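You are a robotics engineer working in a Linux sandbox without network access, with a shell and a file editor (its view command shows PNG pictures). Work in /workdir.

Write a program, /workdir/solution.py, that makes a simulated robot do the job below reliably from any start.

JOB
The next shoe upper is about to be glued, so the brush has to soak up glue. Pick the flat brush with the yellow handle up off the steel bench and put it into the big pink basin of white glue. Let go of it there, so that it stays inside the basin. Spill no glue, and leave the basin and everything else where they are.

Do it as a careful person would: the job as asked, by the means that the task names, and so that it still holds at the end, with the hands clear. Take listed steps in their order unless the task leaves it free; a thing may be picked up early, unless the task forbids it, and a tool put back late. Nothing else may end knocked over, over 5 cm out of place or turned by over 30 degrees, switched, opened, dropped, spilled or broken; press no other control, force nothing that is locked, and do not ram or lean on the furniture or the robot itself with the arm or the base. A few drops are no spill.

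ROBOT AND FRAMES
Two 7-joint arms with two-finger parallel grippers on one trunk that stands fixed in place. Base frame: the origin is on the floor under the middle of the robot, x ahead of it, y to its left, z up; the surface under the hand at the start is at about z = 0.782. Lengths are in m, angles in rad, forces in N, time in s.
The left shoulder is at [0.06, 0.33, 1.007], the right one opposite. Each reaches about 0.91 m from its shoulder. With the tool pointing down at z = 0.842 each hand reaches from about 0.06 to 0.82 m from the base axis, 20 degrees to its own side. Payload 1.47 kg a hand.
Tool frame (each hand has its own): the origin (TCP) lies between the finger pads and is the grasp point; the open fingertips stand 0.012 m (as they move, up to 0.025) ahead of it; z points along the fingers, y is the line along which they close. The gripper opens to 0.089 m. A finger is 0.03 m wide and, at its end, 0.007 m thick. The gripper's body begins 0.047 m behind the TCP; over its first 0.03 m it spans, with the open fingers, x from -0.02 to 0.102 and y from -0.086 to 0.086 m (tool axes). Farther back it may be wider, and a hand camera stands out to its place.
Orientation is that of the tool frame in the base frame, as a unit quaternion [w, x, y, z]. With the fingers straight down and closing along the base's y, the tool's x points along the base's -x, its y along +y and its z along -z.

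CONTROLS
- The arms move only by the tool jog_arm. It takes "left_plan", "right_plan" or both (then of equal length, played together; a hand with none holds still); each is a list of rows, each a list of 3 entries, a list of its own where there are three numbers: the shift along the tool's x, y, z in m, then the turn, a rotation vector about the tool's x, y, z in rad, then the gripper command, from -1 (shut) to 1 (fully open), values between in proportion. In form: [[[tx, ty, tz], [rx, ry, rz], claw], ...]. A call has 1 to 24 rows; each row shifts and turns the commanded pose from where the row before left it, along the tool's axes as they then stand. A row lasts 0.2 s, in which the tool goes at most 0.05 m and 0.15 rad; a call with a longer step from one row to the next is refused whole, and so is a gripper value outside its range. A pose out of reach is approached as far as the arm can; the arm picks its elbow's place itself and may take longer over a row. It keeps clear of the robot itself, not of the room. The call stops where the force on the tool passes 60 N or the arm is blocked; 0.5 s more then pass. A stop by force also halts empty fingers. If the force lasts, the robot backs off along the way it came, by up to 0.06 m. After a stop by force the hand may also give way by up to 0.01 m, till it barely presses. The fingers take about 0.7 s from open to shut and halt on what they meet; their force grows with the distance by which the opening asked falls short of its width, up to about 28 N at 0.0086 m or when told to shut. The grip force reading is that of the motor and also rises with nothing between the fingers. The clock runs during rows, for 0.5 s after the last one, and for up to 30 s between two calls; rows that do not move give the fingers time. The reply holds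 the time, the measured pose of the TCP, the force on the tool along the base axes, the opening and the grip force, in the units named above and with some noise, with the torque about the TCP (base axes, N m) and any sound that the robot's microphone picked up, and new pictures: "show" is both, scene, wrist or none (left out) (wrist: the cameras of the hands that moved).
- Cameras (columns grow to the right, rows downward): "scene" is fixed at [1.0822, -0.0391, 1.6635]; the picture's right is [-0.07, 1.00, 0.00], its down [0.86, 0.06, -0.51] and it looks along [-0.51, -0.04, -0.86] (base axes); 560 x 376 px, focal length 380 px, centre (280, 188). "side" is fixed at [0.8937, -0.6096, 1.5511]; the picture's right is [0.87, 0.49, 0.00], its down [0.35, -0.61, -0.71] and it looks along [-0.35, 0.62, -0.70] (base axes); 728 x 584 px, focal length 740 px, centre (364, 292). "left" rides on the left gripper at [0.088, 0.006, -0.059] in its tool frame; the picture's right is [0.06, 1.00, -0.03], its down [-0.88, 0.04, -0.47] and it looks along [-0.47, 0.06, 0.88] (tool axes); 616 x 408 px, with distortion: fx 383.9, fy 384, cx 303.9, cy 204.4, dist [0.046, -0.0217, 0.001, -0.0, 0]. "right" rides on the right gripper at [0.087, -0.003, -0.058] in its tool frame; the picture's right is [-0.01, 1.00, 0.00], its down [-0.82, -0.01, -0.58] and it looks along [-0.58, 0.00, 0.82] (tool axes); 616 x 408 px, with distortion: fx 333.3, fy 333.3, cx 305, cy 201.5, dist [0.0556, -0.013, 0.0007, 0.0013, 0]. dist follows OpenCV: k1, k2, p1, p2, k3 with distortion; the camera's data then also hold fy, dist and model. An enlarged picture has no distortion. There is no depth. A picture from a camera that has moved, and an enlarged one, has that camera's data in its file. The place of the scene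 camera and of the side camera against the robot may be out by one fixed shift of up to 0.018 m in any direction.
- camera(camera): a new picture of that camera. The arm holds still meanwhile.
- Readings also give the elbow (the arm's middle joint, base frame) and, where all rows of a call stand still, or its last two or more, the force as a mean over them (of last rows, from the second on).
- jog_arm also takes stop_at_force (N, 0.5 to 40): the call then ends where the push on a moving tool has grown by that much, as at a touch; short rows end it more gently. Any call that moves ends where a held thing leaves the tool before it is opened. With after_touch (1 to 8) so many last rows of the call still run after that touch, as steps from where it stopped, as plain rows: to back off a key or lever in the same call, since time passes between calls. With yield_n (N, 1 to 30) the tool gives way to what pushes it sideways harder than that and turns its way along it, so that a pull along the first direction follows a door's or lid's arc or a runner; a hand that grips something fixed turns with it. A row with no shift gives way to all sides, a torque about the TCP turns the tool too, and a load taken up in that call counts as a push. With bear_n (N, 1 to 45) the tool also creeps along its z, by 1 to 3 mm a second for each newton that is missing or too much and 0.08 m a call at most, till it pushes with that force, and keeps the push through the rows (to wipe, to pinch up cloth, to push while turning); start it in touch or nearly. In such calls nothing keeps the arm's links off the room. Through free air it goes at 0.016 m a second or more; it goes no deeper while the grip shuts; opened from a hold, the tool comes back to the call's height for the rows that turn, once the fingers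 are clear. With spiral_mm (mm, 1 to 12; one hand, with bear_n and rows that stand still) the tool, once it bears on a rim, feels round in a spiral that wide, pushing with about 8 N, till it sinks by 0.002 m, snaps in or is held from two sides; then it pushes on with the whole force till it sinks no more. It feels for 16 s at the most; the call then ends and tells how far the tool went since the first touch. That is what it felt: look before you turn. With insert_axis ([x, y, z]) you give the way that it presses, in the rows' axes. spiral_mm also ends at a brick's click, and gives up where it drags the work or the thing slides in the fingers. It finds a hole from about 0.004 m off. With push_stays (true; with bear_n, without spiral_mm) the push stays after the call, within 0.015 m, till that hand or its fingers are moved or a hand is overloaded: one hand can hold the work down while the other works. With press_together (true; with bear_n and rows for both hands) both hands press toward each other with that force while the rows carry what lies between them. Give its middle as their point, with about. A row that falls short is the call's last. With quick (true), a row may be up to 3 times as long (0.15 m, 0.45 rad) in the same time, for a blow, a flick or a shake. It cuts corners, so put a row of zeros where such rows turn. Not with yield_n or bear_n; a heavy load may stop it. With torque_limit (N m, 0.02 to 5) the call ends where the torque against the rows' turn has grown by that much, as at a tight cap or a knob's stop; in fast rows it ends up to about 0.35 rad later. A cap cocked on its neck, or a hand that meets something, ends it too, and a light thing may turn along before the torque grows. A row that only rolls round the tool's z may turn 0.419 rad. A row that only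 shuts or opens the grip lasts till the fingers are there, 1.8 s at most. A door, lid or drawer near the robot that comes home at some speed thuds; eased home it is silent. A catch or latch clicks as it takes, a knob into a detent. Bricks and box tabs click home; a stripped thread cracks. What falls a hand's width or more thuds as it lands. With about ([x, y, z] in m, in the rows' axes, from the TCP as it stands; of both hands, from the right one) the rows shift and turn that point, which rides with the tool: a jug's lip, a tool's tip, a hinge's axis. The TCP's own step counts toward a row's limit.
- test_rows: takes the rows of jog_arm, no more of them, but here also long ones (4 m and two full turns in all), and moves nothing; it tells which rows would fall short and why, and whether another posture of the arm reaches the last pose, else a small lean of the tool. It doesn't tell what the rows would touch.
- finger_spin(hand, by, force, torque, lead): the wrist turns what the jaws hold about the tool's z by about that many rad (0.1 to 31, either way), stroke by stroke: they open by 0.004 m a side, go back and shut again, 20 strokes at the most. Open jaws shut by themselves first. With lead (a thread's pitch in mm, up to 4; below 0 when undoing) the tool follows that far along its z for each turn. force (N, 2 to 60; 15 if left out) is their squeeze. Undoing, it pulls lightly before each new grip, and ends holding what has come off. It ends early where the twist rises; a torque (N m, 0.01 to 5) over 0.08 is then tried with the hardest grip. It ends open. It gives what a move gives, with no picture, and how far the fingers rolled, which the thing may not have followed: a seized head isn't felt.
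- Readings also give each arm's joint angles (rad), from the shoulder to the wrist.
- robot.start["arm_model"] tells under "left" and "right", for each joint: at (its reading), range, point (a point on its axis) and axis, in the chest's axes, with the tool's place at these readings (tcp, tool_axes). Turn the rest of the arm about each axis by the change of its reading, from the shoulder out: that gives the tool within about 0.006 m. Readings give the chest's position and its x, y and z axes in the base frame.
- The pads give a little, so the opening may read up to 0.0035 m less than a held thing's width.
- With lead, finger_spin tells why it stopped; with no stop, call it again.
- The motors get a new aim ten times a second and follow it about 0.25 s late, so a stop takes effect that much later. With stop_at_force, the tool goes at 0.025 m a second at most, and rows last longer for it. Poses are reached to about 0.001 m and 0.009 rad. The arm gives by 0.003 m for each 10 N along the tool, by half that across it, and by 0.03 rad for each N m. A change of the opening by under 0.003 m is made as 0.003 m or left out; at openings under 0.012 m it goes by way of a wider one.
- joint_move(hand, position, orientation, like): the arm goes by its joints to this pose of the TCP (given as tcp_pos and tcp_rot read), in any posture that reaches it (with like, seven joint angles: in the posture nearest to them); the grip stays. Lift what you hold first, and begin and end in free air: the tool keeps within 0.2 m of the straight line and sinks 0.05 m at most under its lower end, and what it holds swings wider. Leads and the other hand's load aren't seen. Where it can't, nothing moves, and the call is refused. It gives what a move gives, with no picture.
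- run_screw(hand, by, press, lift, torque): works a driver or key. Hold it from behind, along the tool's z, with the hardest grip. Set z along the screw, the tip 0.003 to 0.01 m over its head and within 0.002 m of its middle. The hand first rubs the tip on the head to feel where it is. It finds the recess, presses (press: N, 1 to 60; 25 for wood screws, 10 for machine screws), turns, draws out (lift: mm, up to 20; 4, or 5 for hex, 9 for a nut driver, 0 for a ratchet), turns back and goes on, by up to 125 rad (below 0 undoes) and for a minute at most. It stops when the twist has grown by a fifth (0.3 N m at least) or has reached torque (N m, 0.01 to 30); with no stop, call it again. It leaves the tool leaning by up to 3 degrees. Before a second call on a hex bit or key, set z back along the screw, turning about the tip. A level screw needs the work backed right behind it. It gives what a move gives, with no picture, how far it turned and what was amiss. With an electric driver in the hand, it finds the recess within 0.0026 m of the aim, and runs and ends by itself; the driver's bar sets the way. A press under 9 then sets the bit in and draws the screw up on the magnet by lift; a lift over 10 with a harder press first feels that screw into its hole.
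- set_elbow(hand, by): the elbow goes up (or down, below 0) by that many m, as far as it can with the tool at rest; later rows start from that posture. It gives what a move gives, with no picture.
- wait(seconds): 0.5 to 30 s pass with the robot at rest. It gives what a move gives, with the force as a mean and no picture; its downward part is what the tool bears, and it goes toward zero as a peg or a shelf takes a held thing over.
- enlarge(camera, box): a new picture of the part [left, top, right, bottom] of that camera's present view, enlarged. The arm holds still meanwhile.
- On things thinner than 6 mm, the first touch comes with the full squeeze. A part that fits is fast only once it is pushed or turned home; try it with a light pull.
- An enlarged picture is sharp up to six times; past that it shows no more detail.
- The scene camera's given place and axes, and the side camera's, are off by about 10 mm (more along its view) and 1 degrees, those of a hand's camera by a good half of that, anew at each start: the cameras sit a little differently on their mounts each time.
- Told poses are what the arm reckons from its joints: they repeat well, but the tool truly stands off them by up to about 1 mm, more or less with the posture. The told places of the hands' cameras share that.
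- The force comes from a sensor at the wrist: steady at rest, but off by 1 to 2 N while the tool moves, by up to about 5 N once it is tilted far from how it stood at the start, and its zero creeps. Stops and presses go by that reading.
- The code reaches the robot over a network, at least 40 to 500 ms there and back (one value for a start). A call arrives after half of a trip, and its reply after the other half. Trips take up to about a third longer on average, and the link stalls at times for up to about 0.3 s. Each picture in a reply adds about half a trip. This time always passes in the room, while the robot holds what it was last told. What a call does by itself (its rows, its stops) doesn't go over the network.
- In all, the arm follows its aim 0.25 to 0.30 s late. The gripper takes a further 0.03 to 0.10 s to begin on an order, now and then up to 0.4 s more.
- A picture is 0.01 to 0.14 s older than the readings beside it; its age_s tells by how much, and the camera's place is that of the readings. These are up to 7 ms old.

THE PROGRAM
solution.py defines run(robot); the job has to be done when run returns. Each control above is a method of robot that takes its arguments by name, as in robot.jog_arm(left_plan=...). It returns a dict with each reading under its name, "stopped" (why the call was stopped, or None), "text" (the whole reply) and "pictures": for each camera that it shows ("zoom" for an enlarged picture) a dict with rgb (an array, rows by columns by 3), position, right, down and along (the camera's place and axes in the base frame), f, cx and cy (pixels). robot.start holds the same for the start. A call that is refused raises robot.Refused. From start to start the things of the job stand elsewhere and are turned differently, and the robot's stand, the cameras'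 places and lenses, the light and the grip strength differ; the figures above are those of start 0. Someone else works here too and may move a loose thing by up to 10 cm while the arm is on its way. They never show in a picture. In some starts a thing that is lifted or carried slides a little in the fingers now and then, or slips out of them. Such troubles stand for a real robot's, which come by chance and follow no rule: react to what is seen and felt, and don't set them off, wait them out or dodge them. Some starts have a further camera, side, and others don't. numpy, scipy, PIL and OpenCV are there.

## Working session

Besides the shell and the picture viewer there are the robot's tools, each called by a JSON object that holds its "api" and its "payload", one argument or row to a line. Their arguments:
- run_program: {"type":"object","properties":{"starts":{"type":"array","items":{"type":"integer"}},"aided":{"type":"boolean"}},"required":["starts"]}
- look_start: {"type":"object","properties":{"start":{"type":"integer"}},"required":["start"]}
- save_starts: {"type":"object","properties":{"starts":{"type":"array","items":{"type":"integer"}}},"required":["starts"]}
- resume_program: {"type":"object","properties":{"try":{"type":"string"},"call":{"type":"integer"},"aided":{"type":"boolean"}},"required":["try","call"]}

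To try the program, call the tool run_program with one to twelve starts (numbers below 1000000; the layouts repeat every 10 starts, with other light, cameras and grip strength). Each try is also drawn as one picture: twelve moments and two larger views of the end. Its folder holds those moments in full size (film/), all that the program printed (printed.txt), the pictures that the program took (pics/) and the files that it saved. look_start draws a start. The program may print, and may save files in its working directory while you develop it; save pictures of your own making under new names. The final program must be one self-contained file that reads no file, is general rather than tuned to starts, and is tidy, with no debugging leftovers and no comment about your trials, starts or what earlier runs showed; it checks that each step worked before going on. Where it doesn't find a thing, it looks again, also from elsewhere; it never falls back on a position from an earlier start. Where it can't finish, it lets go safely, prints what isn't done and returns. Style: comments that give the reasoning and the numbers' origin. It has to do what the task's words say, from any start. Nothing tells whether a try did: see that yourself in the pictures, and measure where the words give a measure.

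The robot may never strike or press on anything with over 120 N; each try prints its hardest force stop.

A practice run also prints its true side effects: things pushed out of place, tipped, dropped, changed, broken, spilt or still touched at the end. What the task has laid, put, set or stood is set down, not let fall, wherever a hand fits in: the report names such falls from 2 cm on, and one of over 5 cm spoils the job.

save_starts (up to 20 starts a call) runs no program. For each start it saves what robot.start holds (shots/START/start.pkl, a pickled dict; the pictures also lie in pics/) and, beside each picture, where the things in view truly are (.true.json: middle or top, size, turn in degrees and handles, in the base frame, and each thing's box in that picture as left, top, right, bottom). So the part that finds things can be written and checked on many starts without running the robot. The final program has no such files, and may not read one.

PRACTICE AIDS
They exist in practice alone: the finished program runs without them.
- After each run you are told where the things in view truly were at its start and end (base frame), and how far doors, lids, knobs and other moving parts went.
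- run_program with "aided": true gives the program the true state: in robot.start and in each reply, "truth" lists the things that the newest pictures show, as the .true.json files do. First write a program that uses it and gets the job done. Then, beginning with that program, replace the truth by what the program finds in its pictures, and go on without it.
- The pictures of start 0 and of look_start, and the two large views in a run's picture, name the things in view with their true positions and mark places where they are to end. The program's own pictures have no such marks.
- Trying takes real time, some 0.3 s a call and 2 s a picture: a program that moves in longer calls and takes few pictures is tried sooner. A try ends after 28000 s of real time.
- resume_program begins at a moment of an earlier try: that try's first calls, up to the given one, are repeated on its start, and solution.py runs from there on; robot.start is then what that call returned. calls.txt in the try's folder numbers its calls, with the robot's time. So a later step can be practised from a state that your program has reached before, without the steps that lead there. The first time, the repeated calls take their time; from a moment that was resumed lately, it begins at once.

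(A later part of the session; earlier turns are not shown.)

```bash
cd /workdir && cat core.py
```

```text
"""Put the yellow-handled brush into the pink basin of glue.

The basin stands at the end of the arm's reach, and the fingers have to stay
out of the glue. Both call for holding the brush like a pencil: near the end of
its handle, the hand slanted, the bristles pointing away from the shoulder. A
brush that does not lie that way is first turned, low over the bench. The brush
floats, so it is let go with its bristles dipped and its middle at the surface.

The work goes in rounds. Each begins with a fresh look at basin and brush, so a
slip, a missed grip or a thing that someone has moved only costs another round.

Lengths are in m, angles in rad, forces in N; a "height" is above the bench.
"""
from contextlib import suppress
from dataclasses import dataclass
from itertools import product

import cv2
import numpy as np
from scipy.optimize import least_squares, minimize
from scipy.spatial.transform import Rotation

UP = np.array([0.0, 0.0, 1.0])

# The bench as the task gives it, and twice the 0.01 by which the robot's stand
# varies. A touch finds the true level.
BENCH_Z, BENCH_PLAY = 0.782, 0.020

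# The brush, measured in close pictures: the handle's width against the distance
# from its end. It has a belly at 0.045 and a waist at 0.092, near the ferrule.
HANDLE_AT = (0.0, 0.003, 0.008, 0.018, 0.030, 0.045, 0.060, 0.075, 0.092, 0.104, 0.112, 0.118)
HANDLE_WIDTH = (0.006, 0.012, 0.016, 0.020, 0.022, 0.023, 0.021, 0.018, 0.015, 0.017, 0.022, 0.023)
HANDLE_LENGTH = HANDLE_AT[-1]
BRUSH_LENGTH, BRUSH_WIDTH = 0.177, 0.028
BRUSH_AXIS = 0.006  # half its thickness

# The basin, measured likewise: a cone (see wall_radius) with a rolled rim.
RIM_OUTER, RIM_INNER, RIM_HEIGHT, RIM_ROLL = 0.144, 0.125, 0.115, 0.005
GLUE_LEVEL = 0.048  # first guess for the fit

FULL_OPENING = 0.089
GRIP_OPENING = 0.056  # 0.016 a side round the handle: twice a hand camera's error
RELEASE_OPENING = 0.038  # frees the handle, yet keeps the knuckles off the wall
PENCIL_LEAN = np.radians(50)  # less won't reach a far basin, more brings the wrist near the bench
TRAVEL_HEIGHT = 0.21  # rim 0.115 + fingertips 0.025 + joint_move's sag 0.05 + 0.02 to spare
HOVER = 0.028  # over a grip: the brush's thickness, the stand's 0.01 and a little air
OVER_RIM = 0.025  # under the carried brush: its tip may droop by 10 degrees
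SIDESTEP = 0.06  # the rim's overhang
CLEARANCE = 0.012  # to the basin: a good hand camera's error
TOUCH_FORCE = 4.5  # over twice the force sensor's error while moving
ROUNDS = 12  # two at most when all goes well


class Setback(Exception):
    """A step did not work; the job goes on with a new round."""


class NotFound(Setback):
    """A whole search, for a thing or for a grip, came to nothing."""


# ---------------------------------------------------------------- geometry

def wrap(angle):
    return (angle + np.pi) % (2 * np.pi) - np.pi


def heading(yaw):
    return np.stack([np.cos(yaw), np.sin(yaw), np.zeros_like(yaw)], axis=-1)


def bearing(vector):
    return np.arctan2(vector[1], vector[0])


def span(vectors):
    """Horizontal length."""
    return np.hypot(vectors[..., 0], vectors[..., 1])


def at_z(point, z):
    return np.array([point[0], point[1], z])


def tool_axes(yaw, lean):
    """Fingers down, then swung toward `yaw` by `lean`; the camera is on that side."""
    return Rotation.from_euler("ZY", [yaw, -lean]).as_matrix() @ np.diag([1.0, -1.0, -1.0])


def wall_radius(height):
    return 0.083 + 0.385 * height


def fingertip(opening):
    """How far the tips stand ahead of the TCP. They swing on links of 0.055,
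    which gives the task's 0.012 when open and 0.025 when nearly shut."""
    return np.sqrt(0.055 ** 2 - (opening / 2 - 0.009) ** 2) - 0.030


def finger_depth(opening, lean):
    """How far a finger's lowest corner lies under the TCP. The finger is 0.032
    wide, with corners rounded by 0.004."""
    return (fingertip(opening) - 0.004) * np.cos(lean) + 0.012 * np.sin(lean) + 0.004


def hand_outline(opening):
    """Points along the hand's edges in the tool frame, from its two profiles."""
    half, tip = opening / 2, fingertip(opening)
    knuckle = min(half + 0.050, 0.086)
    edges = []
    for y in (-1, 1):
        for x in (-1, 1):
            edges += list(np.array([
                [(0.016, half + 0.007, tip), (0.016, half + 0.016, tip - 0.045)],  # finger
                [(0.015, half + 0.016, tip - 0.045), (0.007, knuckle, tip - 0.066)],  # link
                [(0.007, knuckle, tip - 0.072), (0.007, 0.050, -0.085)],  # knuckle
                [(0.021, 0.049, -0.047), (0.030, 0.040, -0.150)],  # body's corner
                [(0.022, 0.020, -0.047), (0.038, 0.020, -0.150)]]) * (x, y, 1))  # body's face
        edges += list(np.array([
            [(-0.058, 0.020, -0.082), (-0.058, 0.020, -0.120)],  # box on the back
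            [(0.078, 0.018, -0.060), (0.102, 0.018, -0.052)],  # camera
            [(0.102, 0.018, -0.052), (0.115, 0.018, -0.080)]]) * (1, y, 1))
    return np.vstack([np.linspace(a, b, 7) for a, b in edges])


def brush_outline(end, along):
    """Points along both long edges of a brush that lies on its broad side."""
    across = heading(bearing(along) + np.pi / 2)
    tip = end + BRUSH_LENGTH * along
    return np.vstack([np.linspace(end + side * HANDLE_WIDTH[2] * across, tip + side * BRUSH_WIDTH * across, 12)
                      for side in (-0.5, 0.5)])


def basin_gap(points, foot):
    """The least distance of these points from the basin's wall and rim."""
    section = np.stack([span(points - foot), points[..., 2] - foot[2]], axis=-1)
    top = RIM_HEIGHT - RIM_ROLL

    def distance(a, b):
        a, way = np.array(a), np.subtract(b, a)
        share = np.clip((section - a) @ way / (way @ way), 0, 1)
        return np.linalg.norm(section - a - share[..., None] * way, axis=-1).min()

    return min(distance((wall_radius(0), 0), (wall_radius(top), top)),
               distance((RIM_INNER + RIM_ROLL, top), (RIM_OUTER - RIM_ROLL, top)) - RIM_ROLL)


# ------------------------------------------------------------------ seeing

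class Picture:
    """A white-balanced picture with its camera's geometry."""

    def __init__(self, data):
        self.position = np.array(data["position"], float)
        self.axes = np.array([data["right"], data["down"], data["along"]], float)
        self.focal = np.array([data["f"], data.get("fy", data["f"])], float)
        self.centre = np.array([data["cx"], data["cy"]], float)
        self.dist = np.array(data.get("dist", np.zeros(5)), float)

        # Most of any view is grey steel, so the median colour is the camera's cast.
        rgb = cv2.GaussianBlur(np.asarray(data["rgb"], np.float32), (0, 0), 0.8)
        lit = rgb[(rgb.min(2) > 40) & (rgb.max(2) < 245)]
        if len(lit):
            gains = np.clip(np.median(lit[:, 1:2] / lit, axis=0), 0.8, 1.25)
            rgb = np.minimum(rgb * gains, 255 * gains.min())  # burnt-out glare stays white

        # Tone is redness and brightness as logarithms, whose differences within
        # a picture depend on neither light nor cast. The 8 calms dark grain.
        log = np.log(rgb + 8)
        redness = log[..., 0] - log[..., 1]
        self.tone = cv2.GaussianBlur(np.dstack([redness, log[..., 1]]), (0, 0), 1.2)

        # Yellow is a lack of blue; the limits leave out lime green and red.
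        chroma = np.maximum(rgb[..., :2].mean(2) - rgb[..., 2], 0)
        self.yellow = np.where((redness > -0.02) & (redness < 0.65), chroma, 0).astype(np.float32)

    def project(self, points):
        local = (points - self.position) @ self.axes.T
        depth = np.maximum(local[..., 2], 1e-3)
        # Far outside the view the distortion formula would fold back into it.
        x, y = np.clip(local[..., 0] / depth, -1.3, 1.3), np.clip(local[..., 1] / depth, -1.0, 1.0)
        k1, k2, p1, p2, k3 = self.dist
        r2 = x * x + y * y
        gain = 1 + r2 * (k1 + r2 * (k2 + r2 * k3))
        bent = np.stack([x * gain + 2 * p1 * x * y + p2 * (r2 + 2 * x * x),
                         y * gain + p1 * (r2 + 2 * y * y) + 2 * p2 * x * y], axis=-1)
        return bent * self.focal + self.centre

    def slide(self, points, z):
        """Move points along their lines of sight to the level z."""
        rays = points - self.position
        return self.position + rays * ((z - self.position[2]) / rays[..., 2])[..., None]

    def locate(self, pixels, z):
        bent = (np.asarray(pixels, float) - self.centre) / self.focal
        flat = cv2.undistortPoints(bent.reshape(-1, 1, 2), np.eye(3), self.dist).reshape(-1, 2)
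        return self.slide(self.position + np.c_[flat, np.ones(len(flat))] @ self.axes, z)

    def sample(self, image, points):
        """The image's values at a 2-D grid of points, and which are in view."""
        pixels = self.project(points).astype(np.float32)
        seen = ((pixels >= 0) & (pixels <= np.array(image.shape[1::-1]) - 1)).all(-1)
        return cv2.remap(image, pixels, None, cv2.INTER_LINEAR, borderMode=cv2.BORDER_REPLICATE), seen


def handle_template():
    """A grid over the handle and its surroundings: 1 on it, -1 beside it."""
    along, across = np.meshgrid(np.arange(-0.015, HANDLE_LENGTH + 0.015, 0.002), np.linspace(-0.021, 0.021, 29))
    inside = np.minimum(np.interp(along, HANDLE_AT, HANDLE_WIDTH) / 2 - abs(across),
                        np.minimum(along, HANDLE_LENGTH - along))
    return along[..., None], across[..., None], np.tanh(inside / 0.002)


GRID_ALONG, GRID_ACROSS, TEMPLATE = handle_template()


def handle_match(picture, middle, along, across, least_seen):
    """Correlation of the picture's yellow with a handle in this pose."""
    grid = middle + (GRID_ALONG - HANDLE_LENGTH / 2) * along + GRID_ACROSS * across
    values, seen = picture.sample(picture.yellow, grid)
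    if seen.mean() < least_seen or values[seen].std() < 5:  # 5 is mere grain
        return 0.0
    return np.corrcoef(values[seen], TEMPLATE[seen])[0, 1]


def climb(score, guess, steps):
    """The local maximum of `score` near `guess`, as (value, place)."""
    guess, steps = np.array(guess, float), np.array(steps, float)
    simplex = np.vstack([np.zeros(len(guess)), np.eye(len(guess))])
    fit = minimize(lambda v: -score(guess + v * steps), simplex[0], method="Nelder-Mead",
                   options={"initial_simplex": simplex, "xatol": 0.03, "fatol": 1e-4})
    return -fit.fun, guess + fit.x * steps


@dataclass
class Brush:
    """A brush that lies flat; `yaw` leads from the handle's end to the bristles."""
    end: np.ndarray
    yaw: float

    def point(self, distance):
        return self.end + distance * heading(self.yaw)


def fit_brush(picture, middle, yaw, least_seen):
    """Fit a level handle near this middle and yaw, as (match, Brush). Its scale
    is free, to take up errors in the level and in the brush's size."""
    def match(v):
        x, y, turn, scale = v
        if not 0.8 < scale < 1.22:
            return 0.0
        return handle_match(picture, np.array([x, y, middle[2]]), scale * heading(turn),
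                            scale * heading(turn + np.pi / 2), least_seen)

    value, v = climb(match, [*middle[:2], yaw, 1], [0.004, 0.004, 0.06, 0.04])
    return value, Brush(at_z(v, middle[2]) - heading(v[2]) * HANDLE_LENGTH / 2, wrap(v[2]))


def find_brush(picture, z):
    """The brush whose axis lies at the level z, or None.

    Bare wood and dried glue are yellowish too, so the shape decides. The handle
    matches to over 0.9 and, thanks to its waist, by 0.03 to 0.09 better the right
    way round than the wrong way; a plain stick matches both ways alike.
    """
    found, tried = [], []
    for level in (90, 65, 45, 28):  # from a well lit handle down to a pale or shaded one
        _, labels, stats, _ = cv2.connectedComponentsWithStats((picture.yellow > level).astype(np.uint8))
        for label in np.flatnonzero(stats[1:, cv2.CC_STAT_AREA] > 60) + 1:
            spots = picture.locate(np.argwhere(labels == label)[:, ::-1], z)
            middle = spots.mean(0)
            variances, axes = np.linalg.eigh(np.cov(spots[:, :2].T))
            width, length = np.sqrt(12 * abs(variances))  # the sides of a like rectangle
            if not (0.06 < length < 0.16 and 0.01 < width < 0.04) or any(span(middle - m) < 0.005 for m in tried):
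                continue
            tried.append(middle)
            fits = [fit_brush(picture, middle, bearing(way * axes[:, 1]), 0.7) for way in (1, -1)]
            (worse, _), (better, brush) = sorted(fits, key=lambda fit: fit[0])
            if better > 0.88 and worse > 0.5 and better - worse > 0.025:
                found.append((2 * better - worse, brush))
    return max(found, key=lambda fit: fit[0])[1] if found else None


def fit_held_brush(picture, tcp, axes, end, along):
    """Fit the handle in the fingers, near (end, along); both in the tool frame.
    Between flat pads it can slide and pivot in the tool's x-z plane; the two
    further freedoms only take up the camera's error. None if it isn't seen."""
    def pose(v):
        way = np.array([np.cos(v[3]), v[4], np.sin(v[3])])
        return v[:3], way / np.linalg.norm(way)

    def match(v):
        middle, way = pose(v)
        return handle_match(picture, tcp + axes @ middle, axes @ way, axes[:, 1], 0.4)

    guess = np.r_[end + along * HANDLE_LENGTH / 2, np.arctan2(along[2], along[0]), 0]
    for _ in range(2):  # a restart, as the optimum lies in a long narrow valley
        value, guess = climb(match, guess, [0.004, 0.003, 0.004, 0.06, 0.03])
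    middle, way = pose(guess)
    return (middle - way * HANDLE_LENGTH / 2, way) if value > 0.85 else None


@dataclass
class BasinView:
    """The basin as one picture shows it."""
    picture: Picture
    rim_centre: np.ndarray
    glue_level: float

    def foot(self, bench_z):
        """A picture tells direction far better than distance, so the bench sets that."""
        return at_z(self.picture.slide(self.rim_centre, bench_z + RIM_HEIGHT), bench_z)


def seen_over_rim(picture, points, foot):
    return span(picture.slide(points, foot[..., 2] + RIM_HEIGHT) - foot) < RIM_INNER - 0.004


def search_basin(picture, bench_z):
    """The foot, to 0.01, of an even white disc in a pink ring, or None. The
    plastic is about 0.1 redder and 0.4 darker in tone than the glue."""
    spokes = heading(np.linspace(0, 2 * np.pi, 20, endpoint=False))
    glue = np.vstack([radius * spokes + GLUE_LEVEL * UP for radius in (0.050, 0.088)])
    plastic = np.vstack([wall_radius(0.075) * spokes + 0.075 * UP,
                         (RIM_INNER + RIM_OUTER) / 2 * spokes + RIM_HEIGHT * UP])
    x, y = np.meshgrid(np.arange(0.4, 1.1, 0.01), np.arange(-0.7, 0.4, 0.01))  # all that is in reach ahead
    feet = np.c_[x.ravel(), y.ravel(), np.full(x.size, bench_z)][:, None]

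    disc, disc_seen = picture.sample(picture.tone, feet + glue)
    disc_seen &= seen_over_rim(picture, feet + glue, feet)
    ring, ring_seen = picture.sample(picture.tone, feet + plastic)
< truncated lines 333-615 >
...  def look_at(self, target):
        """A picture from 0.45 off, where the view is some 0.7 by 0.5 wide. The
        camera looks back by about 30 degrees, so with a lean of 40 it looks
        nearly straight down; far targets take more lean, near ones less."""
        for lean in np.radians((40, 50, 60, 25, 10)):
            axes = tool_axes(self.arm.bearing_to(target), lean)
            tcp = target - axes @ (self.camera_place + 0.45 * self.camera_sight)
            posture = self.arm.posture(tcp, axes)
            if posture is not None:
                with suppress(self.robot.Refused):
                    self.arm.swing(tcp, axes, posture)
                    break
        return self.picture(self.arm.side)

    def bench_sweep(self):
        """Targets whose views together cover the bench within reach."""
        return [at_z(self.arm.shoulder + distance * heading(np.radians(angle)), self.bench_z)
                for distance, angle in ((0.75, 25), (0.75, -10), (0.5, -20), (0.35, 15), (0.5, 50))]

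    def basin_in_fixed_cameras(self):
        views = {name: find_basin(self.picture(name), BENCH_Z) for name in self.fixed_cameras}
        return {name: view.foot(BENCH_Z) for name, view in views.items() if view}

    def survey_basin(self):
        """The fixed cameras, some centimetres off at their range, only tell the
        hand's camera where to look."""
        marks = self.basin_in_fixed_cameras()
        hints = list(marks.values()) + ([self.basin] if self.basin_view else [])
        for target in hints + self.bench_sweep():
            view = find_basin(self.look_at(target + GLUE_LEVEL * UP), self.bench_z)
            if view:
                self.basin_view, self.basin_marks, self.basin_shift = view, marks, np.zeros(3)
                return
        raise NotFound("the basin is not to be seen")

    def follow_basin(self):
        """True if the basin has been moved. A fixed camera's error drops out of the
        difference of two of its pictures, which is good to about 0.002."""
        now = self.basin_in_fixed_cameras()
        shifts = [now[name] - mark for name, mark in self.basin_marks.items() if name in now]
        print("SHIFT", shifts)
        if not shifts or min(span(shift - self.basin_shift) for shift in shifts) < 0.008:
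            return False
        self.basin_shift = np.mean(shifts, axis=0)
        return True

    def brush_in_basin(self):
        """Whether the last survey shows the handle on the glue."""
        picture, level = self.basin_view.picture, self.basin_view.glue_level
        x, y = np.meshgrid(*[np.arange(-0.1, 0.1, 0.002)] * 2)
        grid = self.basin + np.dstack([x, y, np.full_like(x, level)])
        yellow, seen = picture.sample(picture.yellow, grid)
        seen &= (np.hypot(x, y) < wall_radius(level) - 0.005) & seen_over_rim(picture, grid, self.basin)
        print("AREA", [(yellow[seen] > np.median(yellow[seen]) + t).sum() * 0.04 for t in (15, 20, 25, 35)])
        # The handle covers 22 cm2; wet with glue, a fifth of that will do.
        return (yellow[seen] > np.median(yellow[seen]) + 25).sum() * 0.002 ** 2 > 4e-4

    def survey_brush(self):
        """Look before the basin, then where other cameras see a brush, then all over."""
        z = self.bench_z + BRUSH_AXIS

        def targets():
            yield self.work_spot
            for name in self.fixed_cameras:
                hint = find_brush(self.picture(name), z)
                if hint:
                    yield hint.point(HANDLE_LENGTH / 2)
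            yield from self.bench_sweep()

        for target in targets():
            brush = find_brush(self.look_at(target), z)
            if brush:
                return brush
        raise NotFound("the brush is not to be seen")

    def look_again(self, brush):
        """The brush from close by, if it still lies under the fingers: within their
        play across it, and within half the belly's length along it."""
        middle = brush.point(HANDLE_LENGTH / 2)
        match, now = fit_brush(self.picture(self.arm.side), middle, brush.yaw, 0.4)
        offset = now.point(HANDLE_LENGTH / 2) - middle
        print("AGAIN", match, offset @ heading(brush.yaw), offset @ heading(brush.yaw + np.pi / 2), wrap(now.yaw - brush.yaw))
        if (match < 0.8 or abs(offset @ heading(brush.yaw)) > 0.025
                or abs(offset @ heading(brush.yaw + np.pi / 2)) > 0.016 or abs(wrap(now.yaw - brush.yaw)) > 0.15):
            raise Setback("the brush is no longer where it lay")
        return now

    # Taking the brush

    def plan_grip(self, grip, brush):
        """The TCP's way from travel height to just over the brush, and the posture
        to begin it in; None if this grip won't do."""
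        arm = self.arm
        tcp, axes = grip.pose(brush)
        skew = abs(wrap(brush.yaw + grip.facing - arm.bearing_to(tcp)))
        # A slanted hand's wrist is low, so it has to come from the robot's side,
        # where the bench is bare. The dip needs the arm nearly in one plane.
        if grip.lean and skew > np.radians(30 if grip.use == "dip" else 110):
            return None
        if span(tcp - self.basin) < RIM_INNER:  # that would be in the glue
            return None
        hover = tcp + HOVER * UP
        aside = hover + grip.sidestep * heading(bearing(tcp - self.basin))
        way = [self.above(aside, axes), aside, hover]
        path = np.vstack([np.linspace(a, b, 20) for a, b in zip(way, way[1:] + [tcp])])
        if basin_gap(path[:, None] + hand_outline(GRIP_OPENING) @ axes.T, self.basin) < CLEARANCE:
            return None
        # Solved from the bench upward, so that rows lead back down to a good posture.
        posture = None
        for place in (tcp, aside, (aside + way[0]) / 2, way[0]):
            posture = arm.posture(place, axes, posture)
            if posture is None:
                return None
        return way, posture

    def choose_grip(self, brush):
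        """The first grip that fits; one that has failed twice goes to the back."""
        for grip in sorted(GRIPS, key=lambda g: self.failed_grips.count(g) // 2):
            plan = self.plan_grip(grip, brush)
            if plan:
                return grip, plan
        raise NotFound("the brush lies where the hand cannot take it")

    def take(self, grip, brush, way, posture):
        """Shut the fingers on the brush. Gives the brush as it then lay."""
        arm = self.arm
        _, axes = grip.pose(brush)
        arm.swing(way[0], axes, posture)
        arm.set_opening(GRIP_OPENING)
        if self.follow_basin():
            raise Setback("the basin has been moved")
        if arm.feel(*[(place, axes) for place in way[1:]]):
            raise Setback("the hand met something on its way down")

        # The handle is only 0.012 thick, so the bench is found by touch.
        brush = self.look_again(brush)
        tcp, axes = grip.pose(brush)
        arm.move((at_z(tcp, arm.tcp[2]), axes))
        depth = finger_depth(arm.opening, grip.lean)
        if not arm.feel((at_z(tcp, BENCH_Z - BENCH_PLAY + depth), axes), step=0.002):
            raise Setback("the fingers did not find the bench")
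        if arm.tcp[2] - depth > BENCH_Z + BENCH_PLAY:
            raise Setback("the fingers touched something other than the bench")
        self.bench_z = arm.tcp[2] - depth
        brush = Brush(at_z(brush.end, self.bench_z + BRUSH_AXIS), brush.yaw)
        arm.move(grip.pose(brush))

        brush = self.look_again(brush)
        arm.set_opening(0)
        if not 0.009 < arm.opening < 0.033:  # from waist to ferrule, with the pads' give
            raise Setback("the fingers missed the brush")
        arm.holding, self.pick_z = True, arm.tcp[2]
        return brush

    def bring_to_spot(self, grip):
        """Carry the brush to the work spot, only 0.012 up so that a slip does no
        harm, and point it at the basin unless the grip is just for a shift."""
        arm = self.arm
        axes, forward = arm.axes, heading(self.aim)
        start, spot = (at_z(place, self.pick_z + 0.012) for place in (arm.tcp, self.work_spot))
        # Straight back first: that leads away from the basin and what stands beside it.
        corner = start - max((start - spot) @ forward, 0) * forward
        poses = [(start, axes), (corner, axes), (spot, axes)]
        if grip.use != "shift":
            # Of the two ways round, take the one that unwinds the wrist.
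            yaw = bearing(axes[:, 0])
            unwind = -arm.angles[6] * arm.forward(arm.angles)[3][6, 2]
            turn = unwind + wrap(self.aim - yaw - unwind)
            poses += [(spot, tool_axes(yaw + share * turn, grip.lean)) for share in (0.5, 1)]
        arm.move(*poses, step=0.02)

    def set_down(self):
        """Lower the held brush to the level it was taken at, and let go."""
        arm = self.arm
        arm.feel((at_z(arm.tcp, self.pick_z), arm.axes), step=0.003)
        arm.set_opening(GRIP_OPENING)

    # Dipping it

    def plan_dip(self, end, along):
        """The pose in which to let go of a brush held at (end, along), tool frame.

        Its middle is then 0.008 over the glue, hardly above where it floats, or as
        much higher as keeps the fingers 0.015 over it. A steep brush brings the
        hand clear of the rim but costs reach: take the best that is in reach.
        """
        glue_z = self.bench_z + self.basin_view.glue_level
        hand = hand_outline(RELEASE_OPENING)
        options = []
        for slope, short in product(np.radians(np.arange(6, 23, 2)), np.arange(0, 0.017, 0.004)):
            axes = tool_axes(self.aim, np.arctan2(along[2], along[0]) - slope)
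            middle = at_z(self.basin - short * heading(self.aim), glue_z + 0.008)
            tcp = middle - axes @ (end + along * BRUSH_LENGTH / 2)
            tcp[2] = max(tcp[2], glue_z + 0.015 - (hand @ axes[2]).min())
            # The light brush may graze the wall; the hand must not.
            gap = min(basin_gap(tcp + hand @ axes.T, self.basin),
                      basin_gap(brush_outline(tcp + axes @ end, axes @ along), self.basin) + 0.008)
            options.append((gap, tcp, axes))
        for gap, tcp, axes in sorted(options, key=lambda option: -option[0]):
            if gap > CLEARANCE / 2 and self.arm.posture(tcp, axes) is not None:
                print("DIP", gap, tcp, np.degrees(np.arccos(-axes[2, 2])))
                return tcp, axes
        raise Setback("the basin is out of reach")

    def lift(self, grip, brush):
        """Raise the brush over the work spot to above the rim. Gives how it sits
        in the fingers then, as (end, along) in the tool frame."""
        arm = self.arm
        in_plane = np.array([1, 0, 1])  # the pads have centred it
        end = arm.axes.T @ (brush.end - arm.tcp) * in_plane
        along = np.array([np.cos(grip.lean), 0, np.sin(grip.lean)])
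        before = fit_held_brush(self.picture(arm.side), arm.tcp, arm.axes, end, along)
        self.bring_to_spot(grip)
        arm.move((at_z(arm.tcp, self.pick_z + RIM_HEIGHT + OVER_RIM), arm.axes), step=0.025)
        self.follow_basin()
        if before:
            # Only the change between the two pictures counts: it is free of the camera's error.
            now = fit_held_brush(self.picture(arm.side), arm.tcp, arm.axes, *before)
            print("HELD", end, along, before, now)
            if not now or now[1] @ before[1] < np.cos(np.radians(20)) or np.linalg.norm(now[0] - before[0]) > 0.025:
                raise Setback("the brush has slid too far in the fingers")
            end = end + (now[0] - before[0]) * in_plane
            along = along + (now[1] - before[1]) * in_plane
        return end, along / np.linalg.norm(along)

    def dip(self, end, along):
        """Carry the brush level over the rim, tip its bristles into the glue, let
        go and come back out the same way."""
        arm = self.arm
        tcp, axes = self.plan_dip(end, along)
        level = tool_axes(self.aim, np.arctan2(along[2], along[0]))
        gate = (at_z(self.work_spot, arm.tcp[2]), level)
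        over = (at_z(tcp, arm.tcp[2]), level)
        near = (tcp + 0.03 * UP, axes)
        if not arm.can_follow(gate, over, near, (tcp, axes)):
            raise Setback("the arm's posture does not lead into the basin")
        self.carried = True
        arm.move(gate, over, near, step=0.025)
        if arm.feel((tcp, axes)) and arm.tcp[2] > tcp[2] + 0.01:
            raise Setback("the hand met something in the basin")
        arm.set_opening(RELEASE_OPENING)
        arm.rest(1.0)  # the handle sinks clear of the fingers
        arm.move(near, over, gate, step=0.02)

    # The whole

    def free_hand(self):
        """End with an open, empty hand at travel height. A brush that a setback has
        left in it goes back on the bench first."""
        arm = self.arm
        if arm.holding:
            if arm.tcp[2] > self.pick_z + GLUE_LEVEL:  # too high for a carry along the bench
                self.rise()
                arm.move((at_z(self.work_spot, arm.tcp[2]), tool_axes(self.aim, PENCIL_LEAN)), step=0.02)
            self.set_down()
        self.rise()
        arm.set_opening(FULL_OPENING)

    def verify(self):
        """Survey the basin; True if the brush lies in it, and then draw back."""
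        self.free_hand()
        with suppress(Setback, self.robot.Refused):  # the arms keep clear of each other anyway
            self.park_other_arm()
        self.survey_basin()
        if not (self.carried and self.brush_in_basin()):
            return False
        self.look_at(self.work_spot)
        return True

    def advance(self):
        """Take the brush, and either dip it or lay it ready for that."""
        brush = self.survey_brush()
        grip, plan = self.choose_grip(brush)
        self.failed_grips.append(grip)
        print("GRIP", grip, brush, self.basin, self.basin_view.glue_level)
        brush = self.take(grip, brush, *plan)
        print("TOOK", brush, self.bench_z, self.basin)
        if grip.use == "dip":
            self.dip(*self.lift(grip, brush))
        else:
            self.bring_to_spot(grip)
            self.set_down()
        self.failed_grips.clear()


def run(robot):
    job = Job(robot)
    misses, trouble = 0, "the rounds ran out"
    for rounds_left in range(ROUNDS, -1, -1):
        try:
            if job.verify():
                print("Done: the brush lies in the basin's glue.")
                return
            if rounds_left:
                job.advance()
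        except (Setback, robot.Refused) as setback:
            trouble = str(setback)
            print("Setback:", trouble)
            misses += isinstance(setback, NotFound)
            if misses == 3:  # each was a search from all sides
                break
    with suppress(Setback, robot.Refused):
        job.free_hand()
    print(f"Not done: the brush was not seen in the basin ({trouble}).")
```

```bash
cd /workdir && cat dev/wrap.py && ls runs && cat dev/stats.py && cat dev/cover.py
```

```text
_run = run
class _Spy:
    def __init__(s, r):
        s._r = r; s.start = r.start; s.Refused = r.Refused; s.last = None; s.n = 0
    def __getattr__(s, name):
        def call(**kw):
            s.n += 1
            r = getattr(s._r, name)(**kw)
            if 't' in r:
                extra = [k + ':' + str(r[k]) for k in r if not k.startswith(('left_', 'right_', 'chest', 'right joints', 'left joints')) and k not in ('stopped', 'text', 't', 'truth', 'pictures')]
                print(' ', s.n, name, r['t'], r['right_tcp_pos'], r['right_ft_force'], r['right_opening'], r['right_joint angles'], (r['stopped'] or '')[:110], *extra)
            T = [(t['name'][:9], t['centre'], t['yaw'], t['tilt']) for t in r.get('truth', []) if t['name'] in ('glue brush', 'pink glue basin')]
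            if T and T != s.last: print('      truth', T); s.last = T
            return r
        return call
def run(robot):
    np.set_printoptions(suppress=True, precision=4)
    _run(_Spy(robot))
002_start0
003_start0
004_start1
007_start1
007_start8
008_start1
009_start1
import sys,os; sys.path.insert(0,'dev')
from geo import *
np.set_printoptions(suppress=True,precision=2,linewidth=170)
def truth(i):
    T={}
    for c in('scene','side','right','left'):
        f=f'shots/{i}/pics/000_{c}.true.json'
        if os.path.exists(f):
            for t in json.load(open(f))['things']: T[t['name']]=t
    return T
def samp(p,X):
    u=proj(p,X).round().astype(int);H,W=p['rgb'].shape[:2]
    k=(u[:,0]>=0)&(u[:,0]<W)&(u[:,1]>=0)&(u[:,1]<H)
    return cv2.GaussianBlur(p['rgb'],(0,0),1)[u[k,1],u[k,0]].astype(float)
if __name__=='__main__':
  rows=[];hs=[];sz=set();nos=[]
  for i in range(60):
    s=pickle.load(open(f'shots/{i}/start.pkl','rb'));T=truth(i)
    B=T['pink glue basin'];b=T['glue brush'];z=B['foot_top_z'][0]; sz.add((tuple(B['size']),tuple(b['size'])))
    if 'side' not in s['pictures']: nos.append(i)
    for c,p in s['pictures'].items():
        L=lambda a:np.log(a+8)
        if c in('scene','side'):
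            d=np.array(B['centre'])-p['position'];d[2]=0;d/=np.linalg.norm(d)
            g=np.median(samp(p,circ(B['centre']+0.02*d,0.04,z+.048)),0)
            w=circ(B['centre'],0.115,z+.085); w=np.median(samp(p,w[(w-B['centre'])@d>0.03]),0)
            e=L(w)-L(g); rows.append([e[0]-e[1],e[1]-e[2],e[1],L(g)[0]-L(g)[1],L(g)[1]-L(g)[2],g[1]])
        a=np.radians(b['yaw']);u=np.array([np.cos(a),np.sin(a),0])
        P=np.array(b['centre'])-0.04*u+np.c_[np.random.uniform(-.03,.03,(2000,2)),np.zeros(2000)]
        v=samp(p,P)
        if len(v)>1900:
            y=L(v[:,0])-L(v[:,2]); h=np.median(v[y>np.percentile(y,85)],0); g=np.median(v[y<=np.percentile(y,50)],0)
            hs.append([i,['scene','side','right','left'].index(c),*h,L(h)[0]-L(h)[1],L(h)[1]-L(h)[2],L(g)[0]-L(g)[1],L(g)[1]-L(g)[2]])
  print(sz,'no side',nos)
  print('wall-glue rg gb lum | glue rg gb G'); print(np.percentile(rows,[0,5,50,95,100],axis=0))
  hs=np.array(hs); print(np.nanpercentile(hs[:,2:],[0,2,10,50,95,100],axis=0)); print(hs[np.argsort(hs[:,6])[:12]])
import sys,pickle,time,collections; sys.path.insert(0,'.')
import numpy as np, core
from core import *
class R: start=pickle.load(open('shots/1/start.pkl','rb'))
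class V:
    glue_level=0.048
    def __init__(s,c): s.c=c
    def foot(s,z): return at_z(s.c,z)
L=[((.506,-.178,139),(.832,-.035)),((.541,-.003,23),(.887,-.073)),((.652,-.27,-78),(.861,-.127)),((.557,-.215,138),(.842,-.127)),((.605,-.329,28),(.81,-.106)),((.531,-.153,169),(.841,-.087)),((.63,-.196,102),(.856,-.056)),((.633,-.046,106),(.87,.005)),((.549,.021,-80),(.896,.004)),((.599,.044,-64),(.827,-.012))]
j=Job(R); rng=np.random.default_rng(0); C=collections.Counter()
def tryit(c,yaw,B):
    j.basin_view=V(B); b=Brush(at_z(c,0.788)-0.0885*heading(yaw),yaw)
    if span(brush_outline(b.end,heading(yaw))-j.basin).min()<0.095: return 'x'
    try: return j.choose_grip(b)[0]
    except Setback: return None
for b,B in L: print(tryit(b[:2],np.radians(b[2]),B))
t=time.time()
for k in range(400):
    b,B=L[k%10]; c=np.array(b[:2])+rng.uniform(0.03,0.1)*heading(rng.uniform(0,7))[:2]; yaw=rng.uniform(-np.pi,np.pi)
    g=tryit(c,yaw,B)
    if g=='x': continue
    C[(g.use,round(g.lean,1),g.sidestep) if g else None]+=1
    if not g: print('none',c.round(2),round(np.degrees(yaw)),B,span(c-B).round(3))
print(C,time.time()-t)
for D in(0.74,0.78,0.83,0.87,0.9,0.92,0.93,0.95):
    j.basin_view=V(j.arm.shoulder+D*heading(0.33)); b=Brush(at_z(j.work_spot,0.788)-0.045*heading(.33),.33); g=j.choose_grip(b)[0]; t,a=g.pose(b); print(D,g.use,end=' ')
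    try: j.plan_dip(a.T@(b.end-t),a.T@heading(.33))
    except Setback as e: print(e)
```

```bash
cd /workdir && sed -n 330,620p core.py
```

```text
    disc_seen &= seen_over_rim(picture, feet + glue, feet)
    ring, ring_seen = picture.sample(picture.tone, feet + plastic)
    white = np.ma.median(np.ma.array(disc, mask=np.dstack([~disc_seen] * 2)), axis=1).filled(0)[:, None]
    even = disc_seen & (abs(disc - white) < (0.035, 0.12)).all(-1)
    pink = ring_seen & ((ring - white > (0.04, -0.8)) & (ring - white < (0.28, 0.02))).all(-1)
    # The floors under the counts keep a sliver at the picture's edge from winning.
    score = even.sum(1) / np.maximum(disc_seen.sum(1), 15) * pink.sum(1) / np.maximum(ring_seen.sum(1), 24)
    return feet[score.argmax(), 0] if score.max() > 0.45 else None


def find_basin(picture, bench_z):
    """A BasinView from two circles, the rim's edge and the glue's, or None."""
    foot = search_basin(picture, bench_z)
    if foot is None:
        return None
    spokes = heading(np.linspace(0, 2 * np.pi, 90, endpoint=False))
    level = GLUE_LEVEL

    def edge(radius, height, reach):
        """The sharpest step along each spoke; redness counts fourfold, as it varies less."""
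        lines = foot + height * UP + spokes[:, None] * (radius + np.linspace(-reach, reach, 33))[:, None]
        tones, seen = picture.sample(picture.tone, lines)
        steps = np.linalg.norm(np.gradient(tones, axis=1) * (4, 1), axis=-1)
        return lines[np.arange(len(lines)), steps.argmax(1)][seen.all(1)]

    def misfit(v):
        return np.r_[span(picture.slide(rim, v[2] + RIM_HEIGHT - RIM_ROLL) - v[:3]) - RIM_OUTER,
                     span(picture.slide(shore, v[2] + v[3]) - v[:3]) - wall_radius(v[3]),
                     0.1 * (v[2] - bench_z), 0.1 * (v[3] - GLUE_LEVEL)]

    for reach in (0.016, 0.009, 0.006):
        rim = edge(RIM_OUTER, RIM_HEIGHT - RIM_ROLL, reach)
        shore = edge(wall_radius(level), level, reach)
        shore = shore[seen_over_rim(picture, shore, foot)]
        fit = least_squares(misfit, [*foot, level], loss="cauchy", f_scale=0.0015)
        foot, level = fit.x[:3], fit.x[3]
    on_circle = abs(fit.fun[:-2]) < 0.002  # by chance, a third would be
    if on_circle.sum() < 55 or on_circle.mean() < 0.6:
        return None
    return BasinView(picture, foot + RIM_HEIGHT * UP, level)


# ------------------------------------------------------------------ moving

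class Arm:
    """One arm: its latest readings, its kinematics and moves that check themselves."""

    def __init__(self, robot, side):
        self.robot, self.side = robot, side
        self.reading = robot.start
        self.claw = 1.0
        self.holding = False
        model = robot.start["arm_model"][side]
        chest, chest_axes = np.array(robot.start["chest position"]), np.array(robot.start["chest axes"])
        self.model_angles = np.array(model["at"])
        self.model_points = chest + np.array(model["point"] + [model["tcp"]]) @ chest_axes
        self.model_axes = np.array(model["axis"]) @ chest_axes
        self.model_tool = self.axes
        self.shoulder = self.model_points[0]
        # Postures keep 0.15 off the joints' ends. The wrist's roll keeps 0.45,
        # to follow a sideways move, and the elbow stays bent by 0.68: that is
        # 0.008 m short of the full stretch.
        self.limits = np.array(model["range"]) + (0.15, -0.15)
        self.limits[6] += (0.3, -0.3)
        self.limits[3, 0] = 0.68

    @property
    def tcp(self):
        return np.array(self.reading[self.side + "_tcp_pos"])

    @property
    def axes(self):
        return Rotation.from_quat(np.roll(self.reading[self.side + "_tcp_rot"], -1)).as_matrix()

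    @property
    def angles(self):
        return np.array(self.reading[self.side + "_joint angles"])

    @property
    def opening(self):
        return self.reading[self.side + "_opening"]

    def bearing_to(self, point):
        return bearing(point - self.shoulder)

    def forward(self, angles):
        """The TCP, the tool's axes, and the joints' points and axes at these angles."""
        points, axes, tool = self.model_points.copy(), self.model_axes.copy(), self.model_tool
        for i, change in enumerate(angles - self.model_angles):
            turn = cv2.Rodrigues(axes[i] * change)[0]
            points[i + 1:] = points[i] + (points[i + 1:] - points[i]) @ turn.T
            axes[i + 1:] = axes[i + 1:] @ turn.T
            tool = turn @ tool
        return points[-1], tool, points[:-1], axes

    def posture(self, tcp, axes, near=None):
        """Joint angles for this pose, or None. Unless `near` says otherwise, the
        arm stays close to one upright plane with the elbow up and the wrist
        unflipped: a flipped wrist costs 0.1 m of reach."""
        if near is None:
            aim = self.bearing_to(tcp)
            near = np.array([aim * self.model_axes[0, 2], 0.4, 0, 2.0, 0, 0.3,
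                             wrap(bearing(axes[:, 0]) - aim) * self.model_axes[6, 2]])
        low, high = self.limits.T
        near = np.clip(near, low + 1e-3, high - 1e-3)
        lever, pull = 0.3, 0.002  # m per rad: of the tool's turn, and of straying from `near`

        def misfit(angles):
            place, tool, _, _ = self.forward(angles)
            return np.r_[place - tcp, lever * Rotation.from_matrix(tool @ axes.T).as_rotvec(), pull * (angles - near)]

        def slopes(angles):
            place, _, points, joints = self.forward(angles)
            return np.vstack([np.cross(joints, place - points).T, lever * joints.T, pull * np.eye(7)])

        fit = least_squares(misfit, near, slopes, bounds=(low, high), max_nfev=60)
        return fit.x if np.linalg.norm(fit.fun[:6]) < 0.001 else None

    def take_in(self, reply):
        self.reading = reply
        if self.holding and self.opening < 0.008:  # the handle's waist would read 0.011 or more
            self.holding = False
            raise Setback("the brush slipped out of the fingers")

    def check_arrival(self, tcp, axes):
        if self.reading["stopped"]:
            raise Setback("a move was stopped: " + self.reading["stopped"])
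        if np.linalg.norm(self.tcp - tcp) > 0.005 or Rotation.from_matrix(self.axes.T @ axes).magnitude() > 0.04:
            raise Setback("the arm fell short of its aim")

    def play(self, rows, **options):
        for first in range(0, len(rows), 24):
            self.take_in(self.robot.jog_arm(**{self.side + "_plan": rows[first:first + 24]}, **options))
            if self.reading["stopped"]:
                return

    def rows_through(self, poses, step):
        rows, place, tool = [], self.tcp, self.axes
        for tcp, axes in poses:
            shift, turn = tcp - place, Rotation.from_matrix(tool.T @ axes).as_rotvec()
            count = int(max(np.linalg.norm(shift) / step, np.linalg.norm(turn) / 0.14)) + 1
            for _ in range(count):
                rows.append([(tool.T @ shift / count).tolist(), (turn / count).tolist(), self.claw])
                tool = tool @ Rotation.from_rotvec(turn / count).as_matrix()
            place = tcp
        return rows

    def move(self, *poses, step=0.03):
        """Go in straight lines through these (tcp, axes)."""
        self.play(self.rows_through(poses, step))
        self.check_arrival(*poses[-1])

    def feel(self, *poses, step=0.005):
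        """Like move, but slowly; True if a touch ended it."""
        self.play(self.rows_through(poses, step), stop_at_force=TOUCH_FORCE)
        if self.reading["stopped"]:
            return True
        self.check_arrival(*poses[-1])
        return False

    def can_follow(self, *poses):
        reply = self.robot.test_rows(**{self.side + "_plan": self.rows_through(poses, 0.04)})
        return "would fall short" not in reply["text"]

    def swing(self, tcp, axes, posture):
        """Go by the joints, which unlike rows ends in the posture that was planned."""
        orientation = np.roll(Rotation.from_matrix(axes).as_quat(), 1)
        self.take_in(self.robot.joint_move(hand=self.side, position=tcp.tolist(),
                                           orientation=orientation.tolist(), like=posture.tolist()))
        self.check_arrival(tcp, axes)

    def set_opening(self, opening):
        self.holding = False
        self.claw = 2 * opening / FULL_OPENING - 1
        self.play([[[0, 0, 0], [0, 0, 0], self.claw]] * 3)  # two more rows for a late start

    def rest(self, seconds):
        self.take_in(self.robot.wait(seconds=seconds))


# ----------------------------------------------------------------- the job

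@dataclass(frozen=True)
class Grip:
    """A way to take the brush, and what it serves: "dip", "turn" or "shift"."""
    use: str
    at: float  # from the handle's end
    lean: float = 0.0
    facing: float = 0.0  # 0: camera and lean toward the bristles; pi: away from them
    sidestep: float = 0.0  # come down this much farther from the basin, then go in under its rim

    def pose(self, brush):
        """The tool's pose with the shut fingers 0.0015 over the bench."""
        yaw = brush.yaw + self.facing
        tip = fingertip(HANDLE_WIDTH[-1])
        # A slanted finger grips with its lower corner, which has to be on the spot.
        corner = (tip - 0.004) * np.sin(self.lean) - 0.012 * np.cos(self.lean) * (self.lean > 0)
        rise = finger_depth(HANDLE_WIDTH[-1], self.lean) + 0.0015 - BRUSH_AXIS
        return brush.point(self.at) - corner * heading(yaw) + rise * UP, tool_axes(yaw, self.lean)


# In order of preference; the first two close on the handle's belly. The "shift"
# grips fetch a brush that lies hard by the basin or far out, wherever a hand
# fits, the ferrule (0.132) included.
GRIPS = ([Grip("dip", 0.038, PENCIL_LEAN)]
         + [Grip("turn", at) for at in (0.045, 0.020, 0.090)]
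         + [Grip("shift", at, lean, facing, sidestep) for sidestep, lean, facing, at in product(
             (0.0, SIDESTEP), (0.0, PENCIL_LEAN / 2, PENCIL_LEAN), (0.0, np.pi), (0.045, 0.015, 0.090, 0.132))])


class Job:
    def __init__(self, robot):
        self.robot = robot
        self.arm = Arm(robot, "right")  # the bench stands on the robot's right
        self.other_arm = Arm(robot, "left")
        self.fixed_cameras = [name for name in ("scene", "side") if name in robot.start["pictures"]]
        camera = robot.start["pictures"][self.arm.side]
        self.camera_place = self.arm.axes.T @ (camera["position"] - self.arm.tcp)
        self.camera_sight = self.arm.axes.T @ camera["along"]

        self.bench_z = BENCH_Z
        self.basin_view = None  # from the hand's camera, at the last survey
        self.basin_marks = {}  # where the fixed cameras saw the basin then
        self.basin_shift = np.zeros(3)  # how far it has been moved since
        self.pick_z = None  # the TCP's level when it took the brush
        self.failed_grips = []
        self.carried = False  # whether the brush has been on its way into the basin

    @property
    def basin(self):
        """The middle of the basin's foot."""
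        return self.basin_view.foot(self.bench_z) + self.basin_shift

    @property
    def aim(self):
        return self.arm.bearing_to(self.basin)

    @property
    def work_spot(self):
        """Where the brush is brought: between shoulder and basin, so well on the
        bench, and 0.3 from the basin, so that brush and hand (0.14 round the
        grip) can turn clear of its rim."""
        return self.basin - 0.3 * heading(self.aim)

    # Getting clear

    def park_other_arm(self):
        """Swing it about its shoulder until it points out to its own side."""
        other = self.other_arm
        turn = np.radians(20) - other.bearing_to(other.tcp)
        if turn > 0.1:
            posture = other.angles
            posture[0] += turn * other.model_axes[0, 2]
            other.swing(*other.forward(posture)[:2], posture)

    def rise(self):
        """Bring the hand up to travel height from wherever a step has left it."""
        arm, z = self.arm, self.bench_z + TRAVEL_HEIGHT
        place, axes, poses = arm.tcp, arm.axes, []
        if place[2] > z - 0.01:
            return
        if self.basin_view:
            distance = span(place - self.basin)
            if distance < wall_radius(GLUE_LEVEL):  # in the basin: only a slanted hand reaches up from there
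                axes = tool_axes(self.aim, PENCIL_LEAN)
            elif distance < RIM_OUTER + 0.1 and place[2] < self.bench_z + RIM_HEIGHT:  # perhaps under the rim
                lifted = place + HOVER * UP
                place = lifted + SIDESTEP * heading(bearing(place - self.basin))
                poses = [(lifted, axes), (place, axes)]
        arm.move(*poses, (self.above(place, axes), axes))

    def above(self, tcp, axes):
        """The place at travel height over a pose. The arm reaches up to 0.05 less
        far there, so a far one is drawn in by that."""
        top = at_z(tcp, self.bench_z + TRAVEL_HEIGHT)
        if self.arm.posture(top, axes) is None:
            top -= 0.05 * heading(self.arm.bearing_to(top))
        return top

    # Looking

    def picture(self, camera):
        return Picture(self.robot.camera(camera=camera)["pictures"][camera])

    def look_at(self, target):
        """A picture from 0.45 off, where the view is some 0.7 by 0.5 wide. The
        camera looks back by about 30 degrees, so with a lean of 40 it looks
        nearly straight down; far targets take more lean, near ones less."""
        for lean in np.radians((40, 50, 60, 25, 10)):
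            axes = tool_axes(self.arm.bearing_to(target), lean)
            tcp = target - axes @ (self.camera_place + 0.45 * self.camera_sight)
```

```bash
cd /workdir && cat core.py dev/wrap.py | diff - solution.py && echo same
```

```text
same
```

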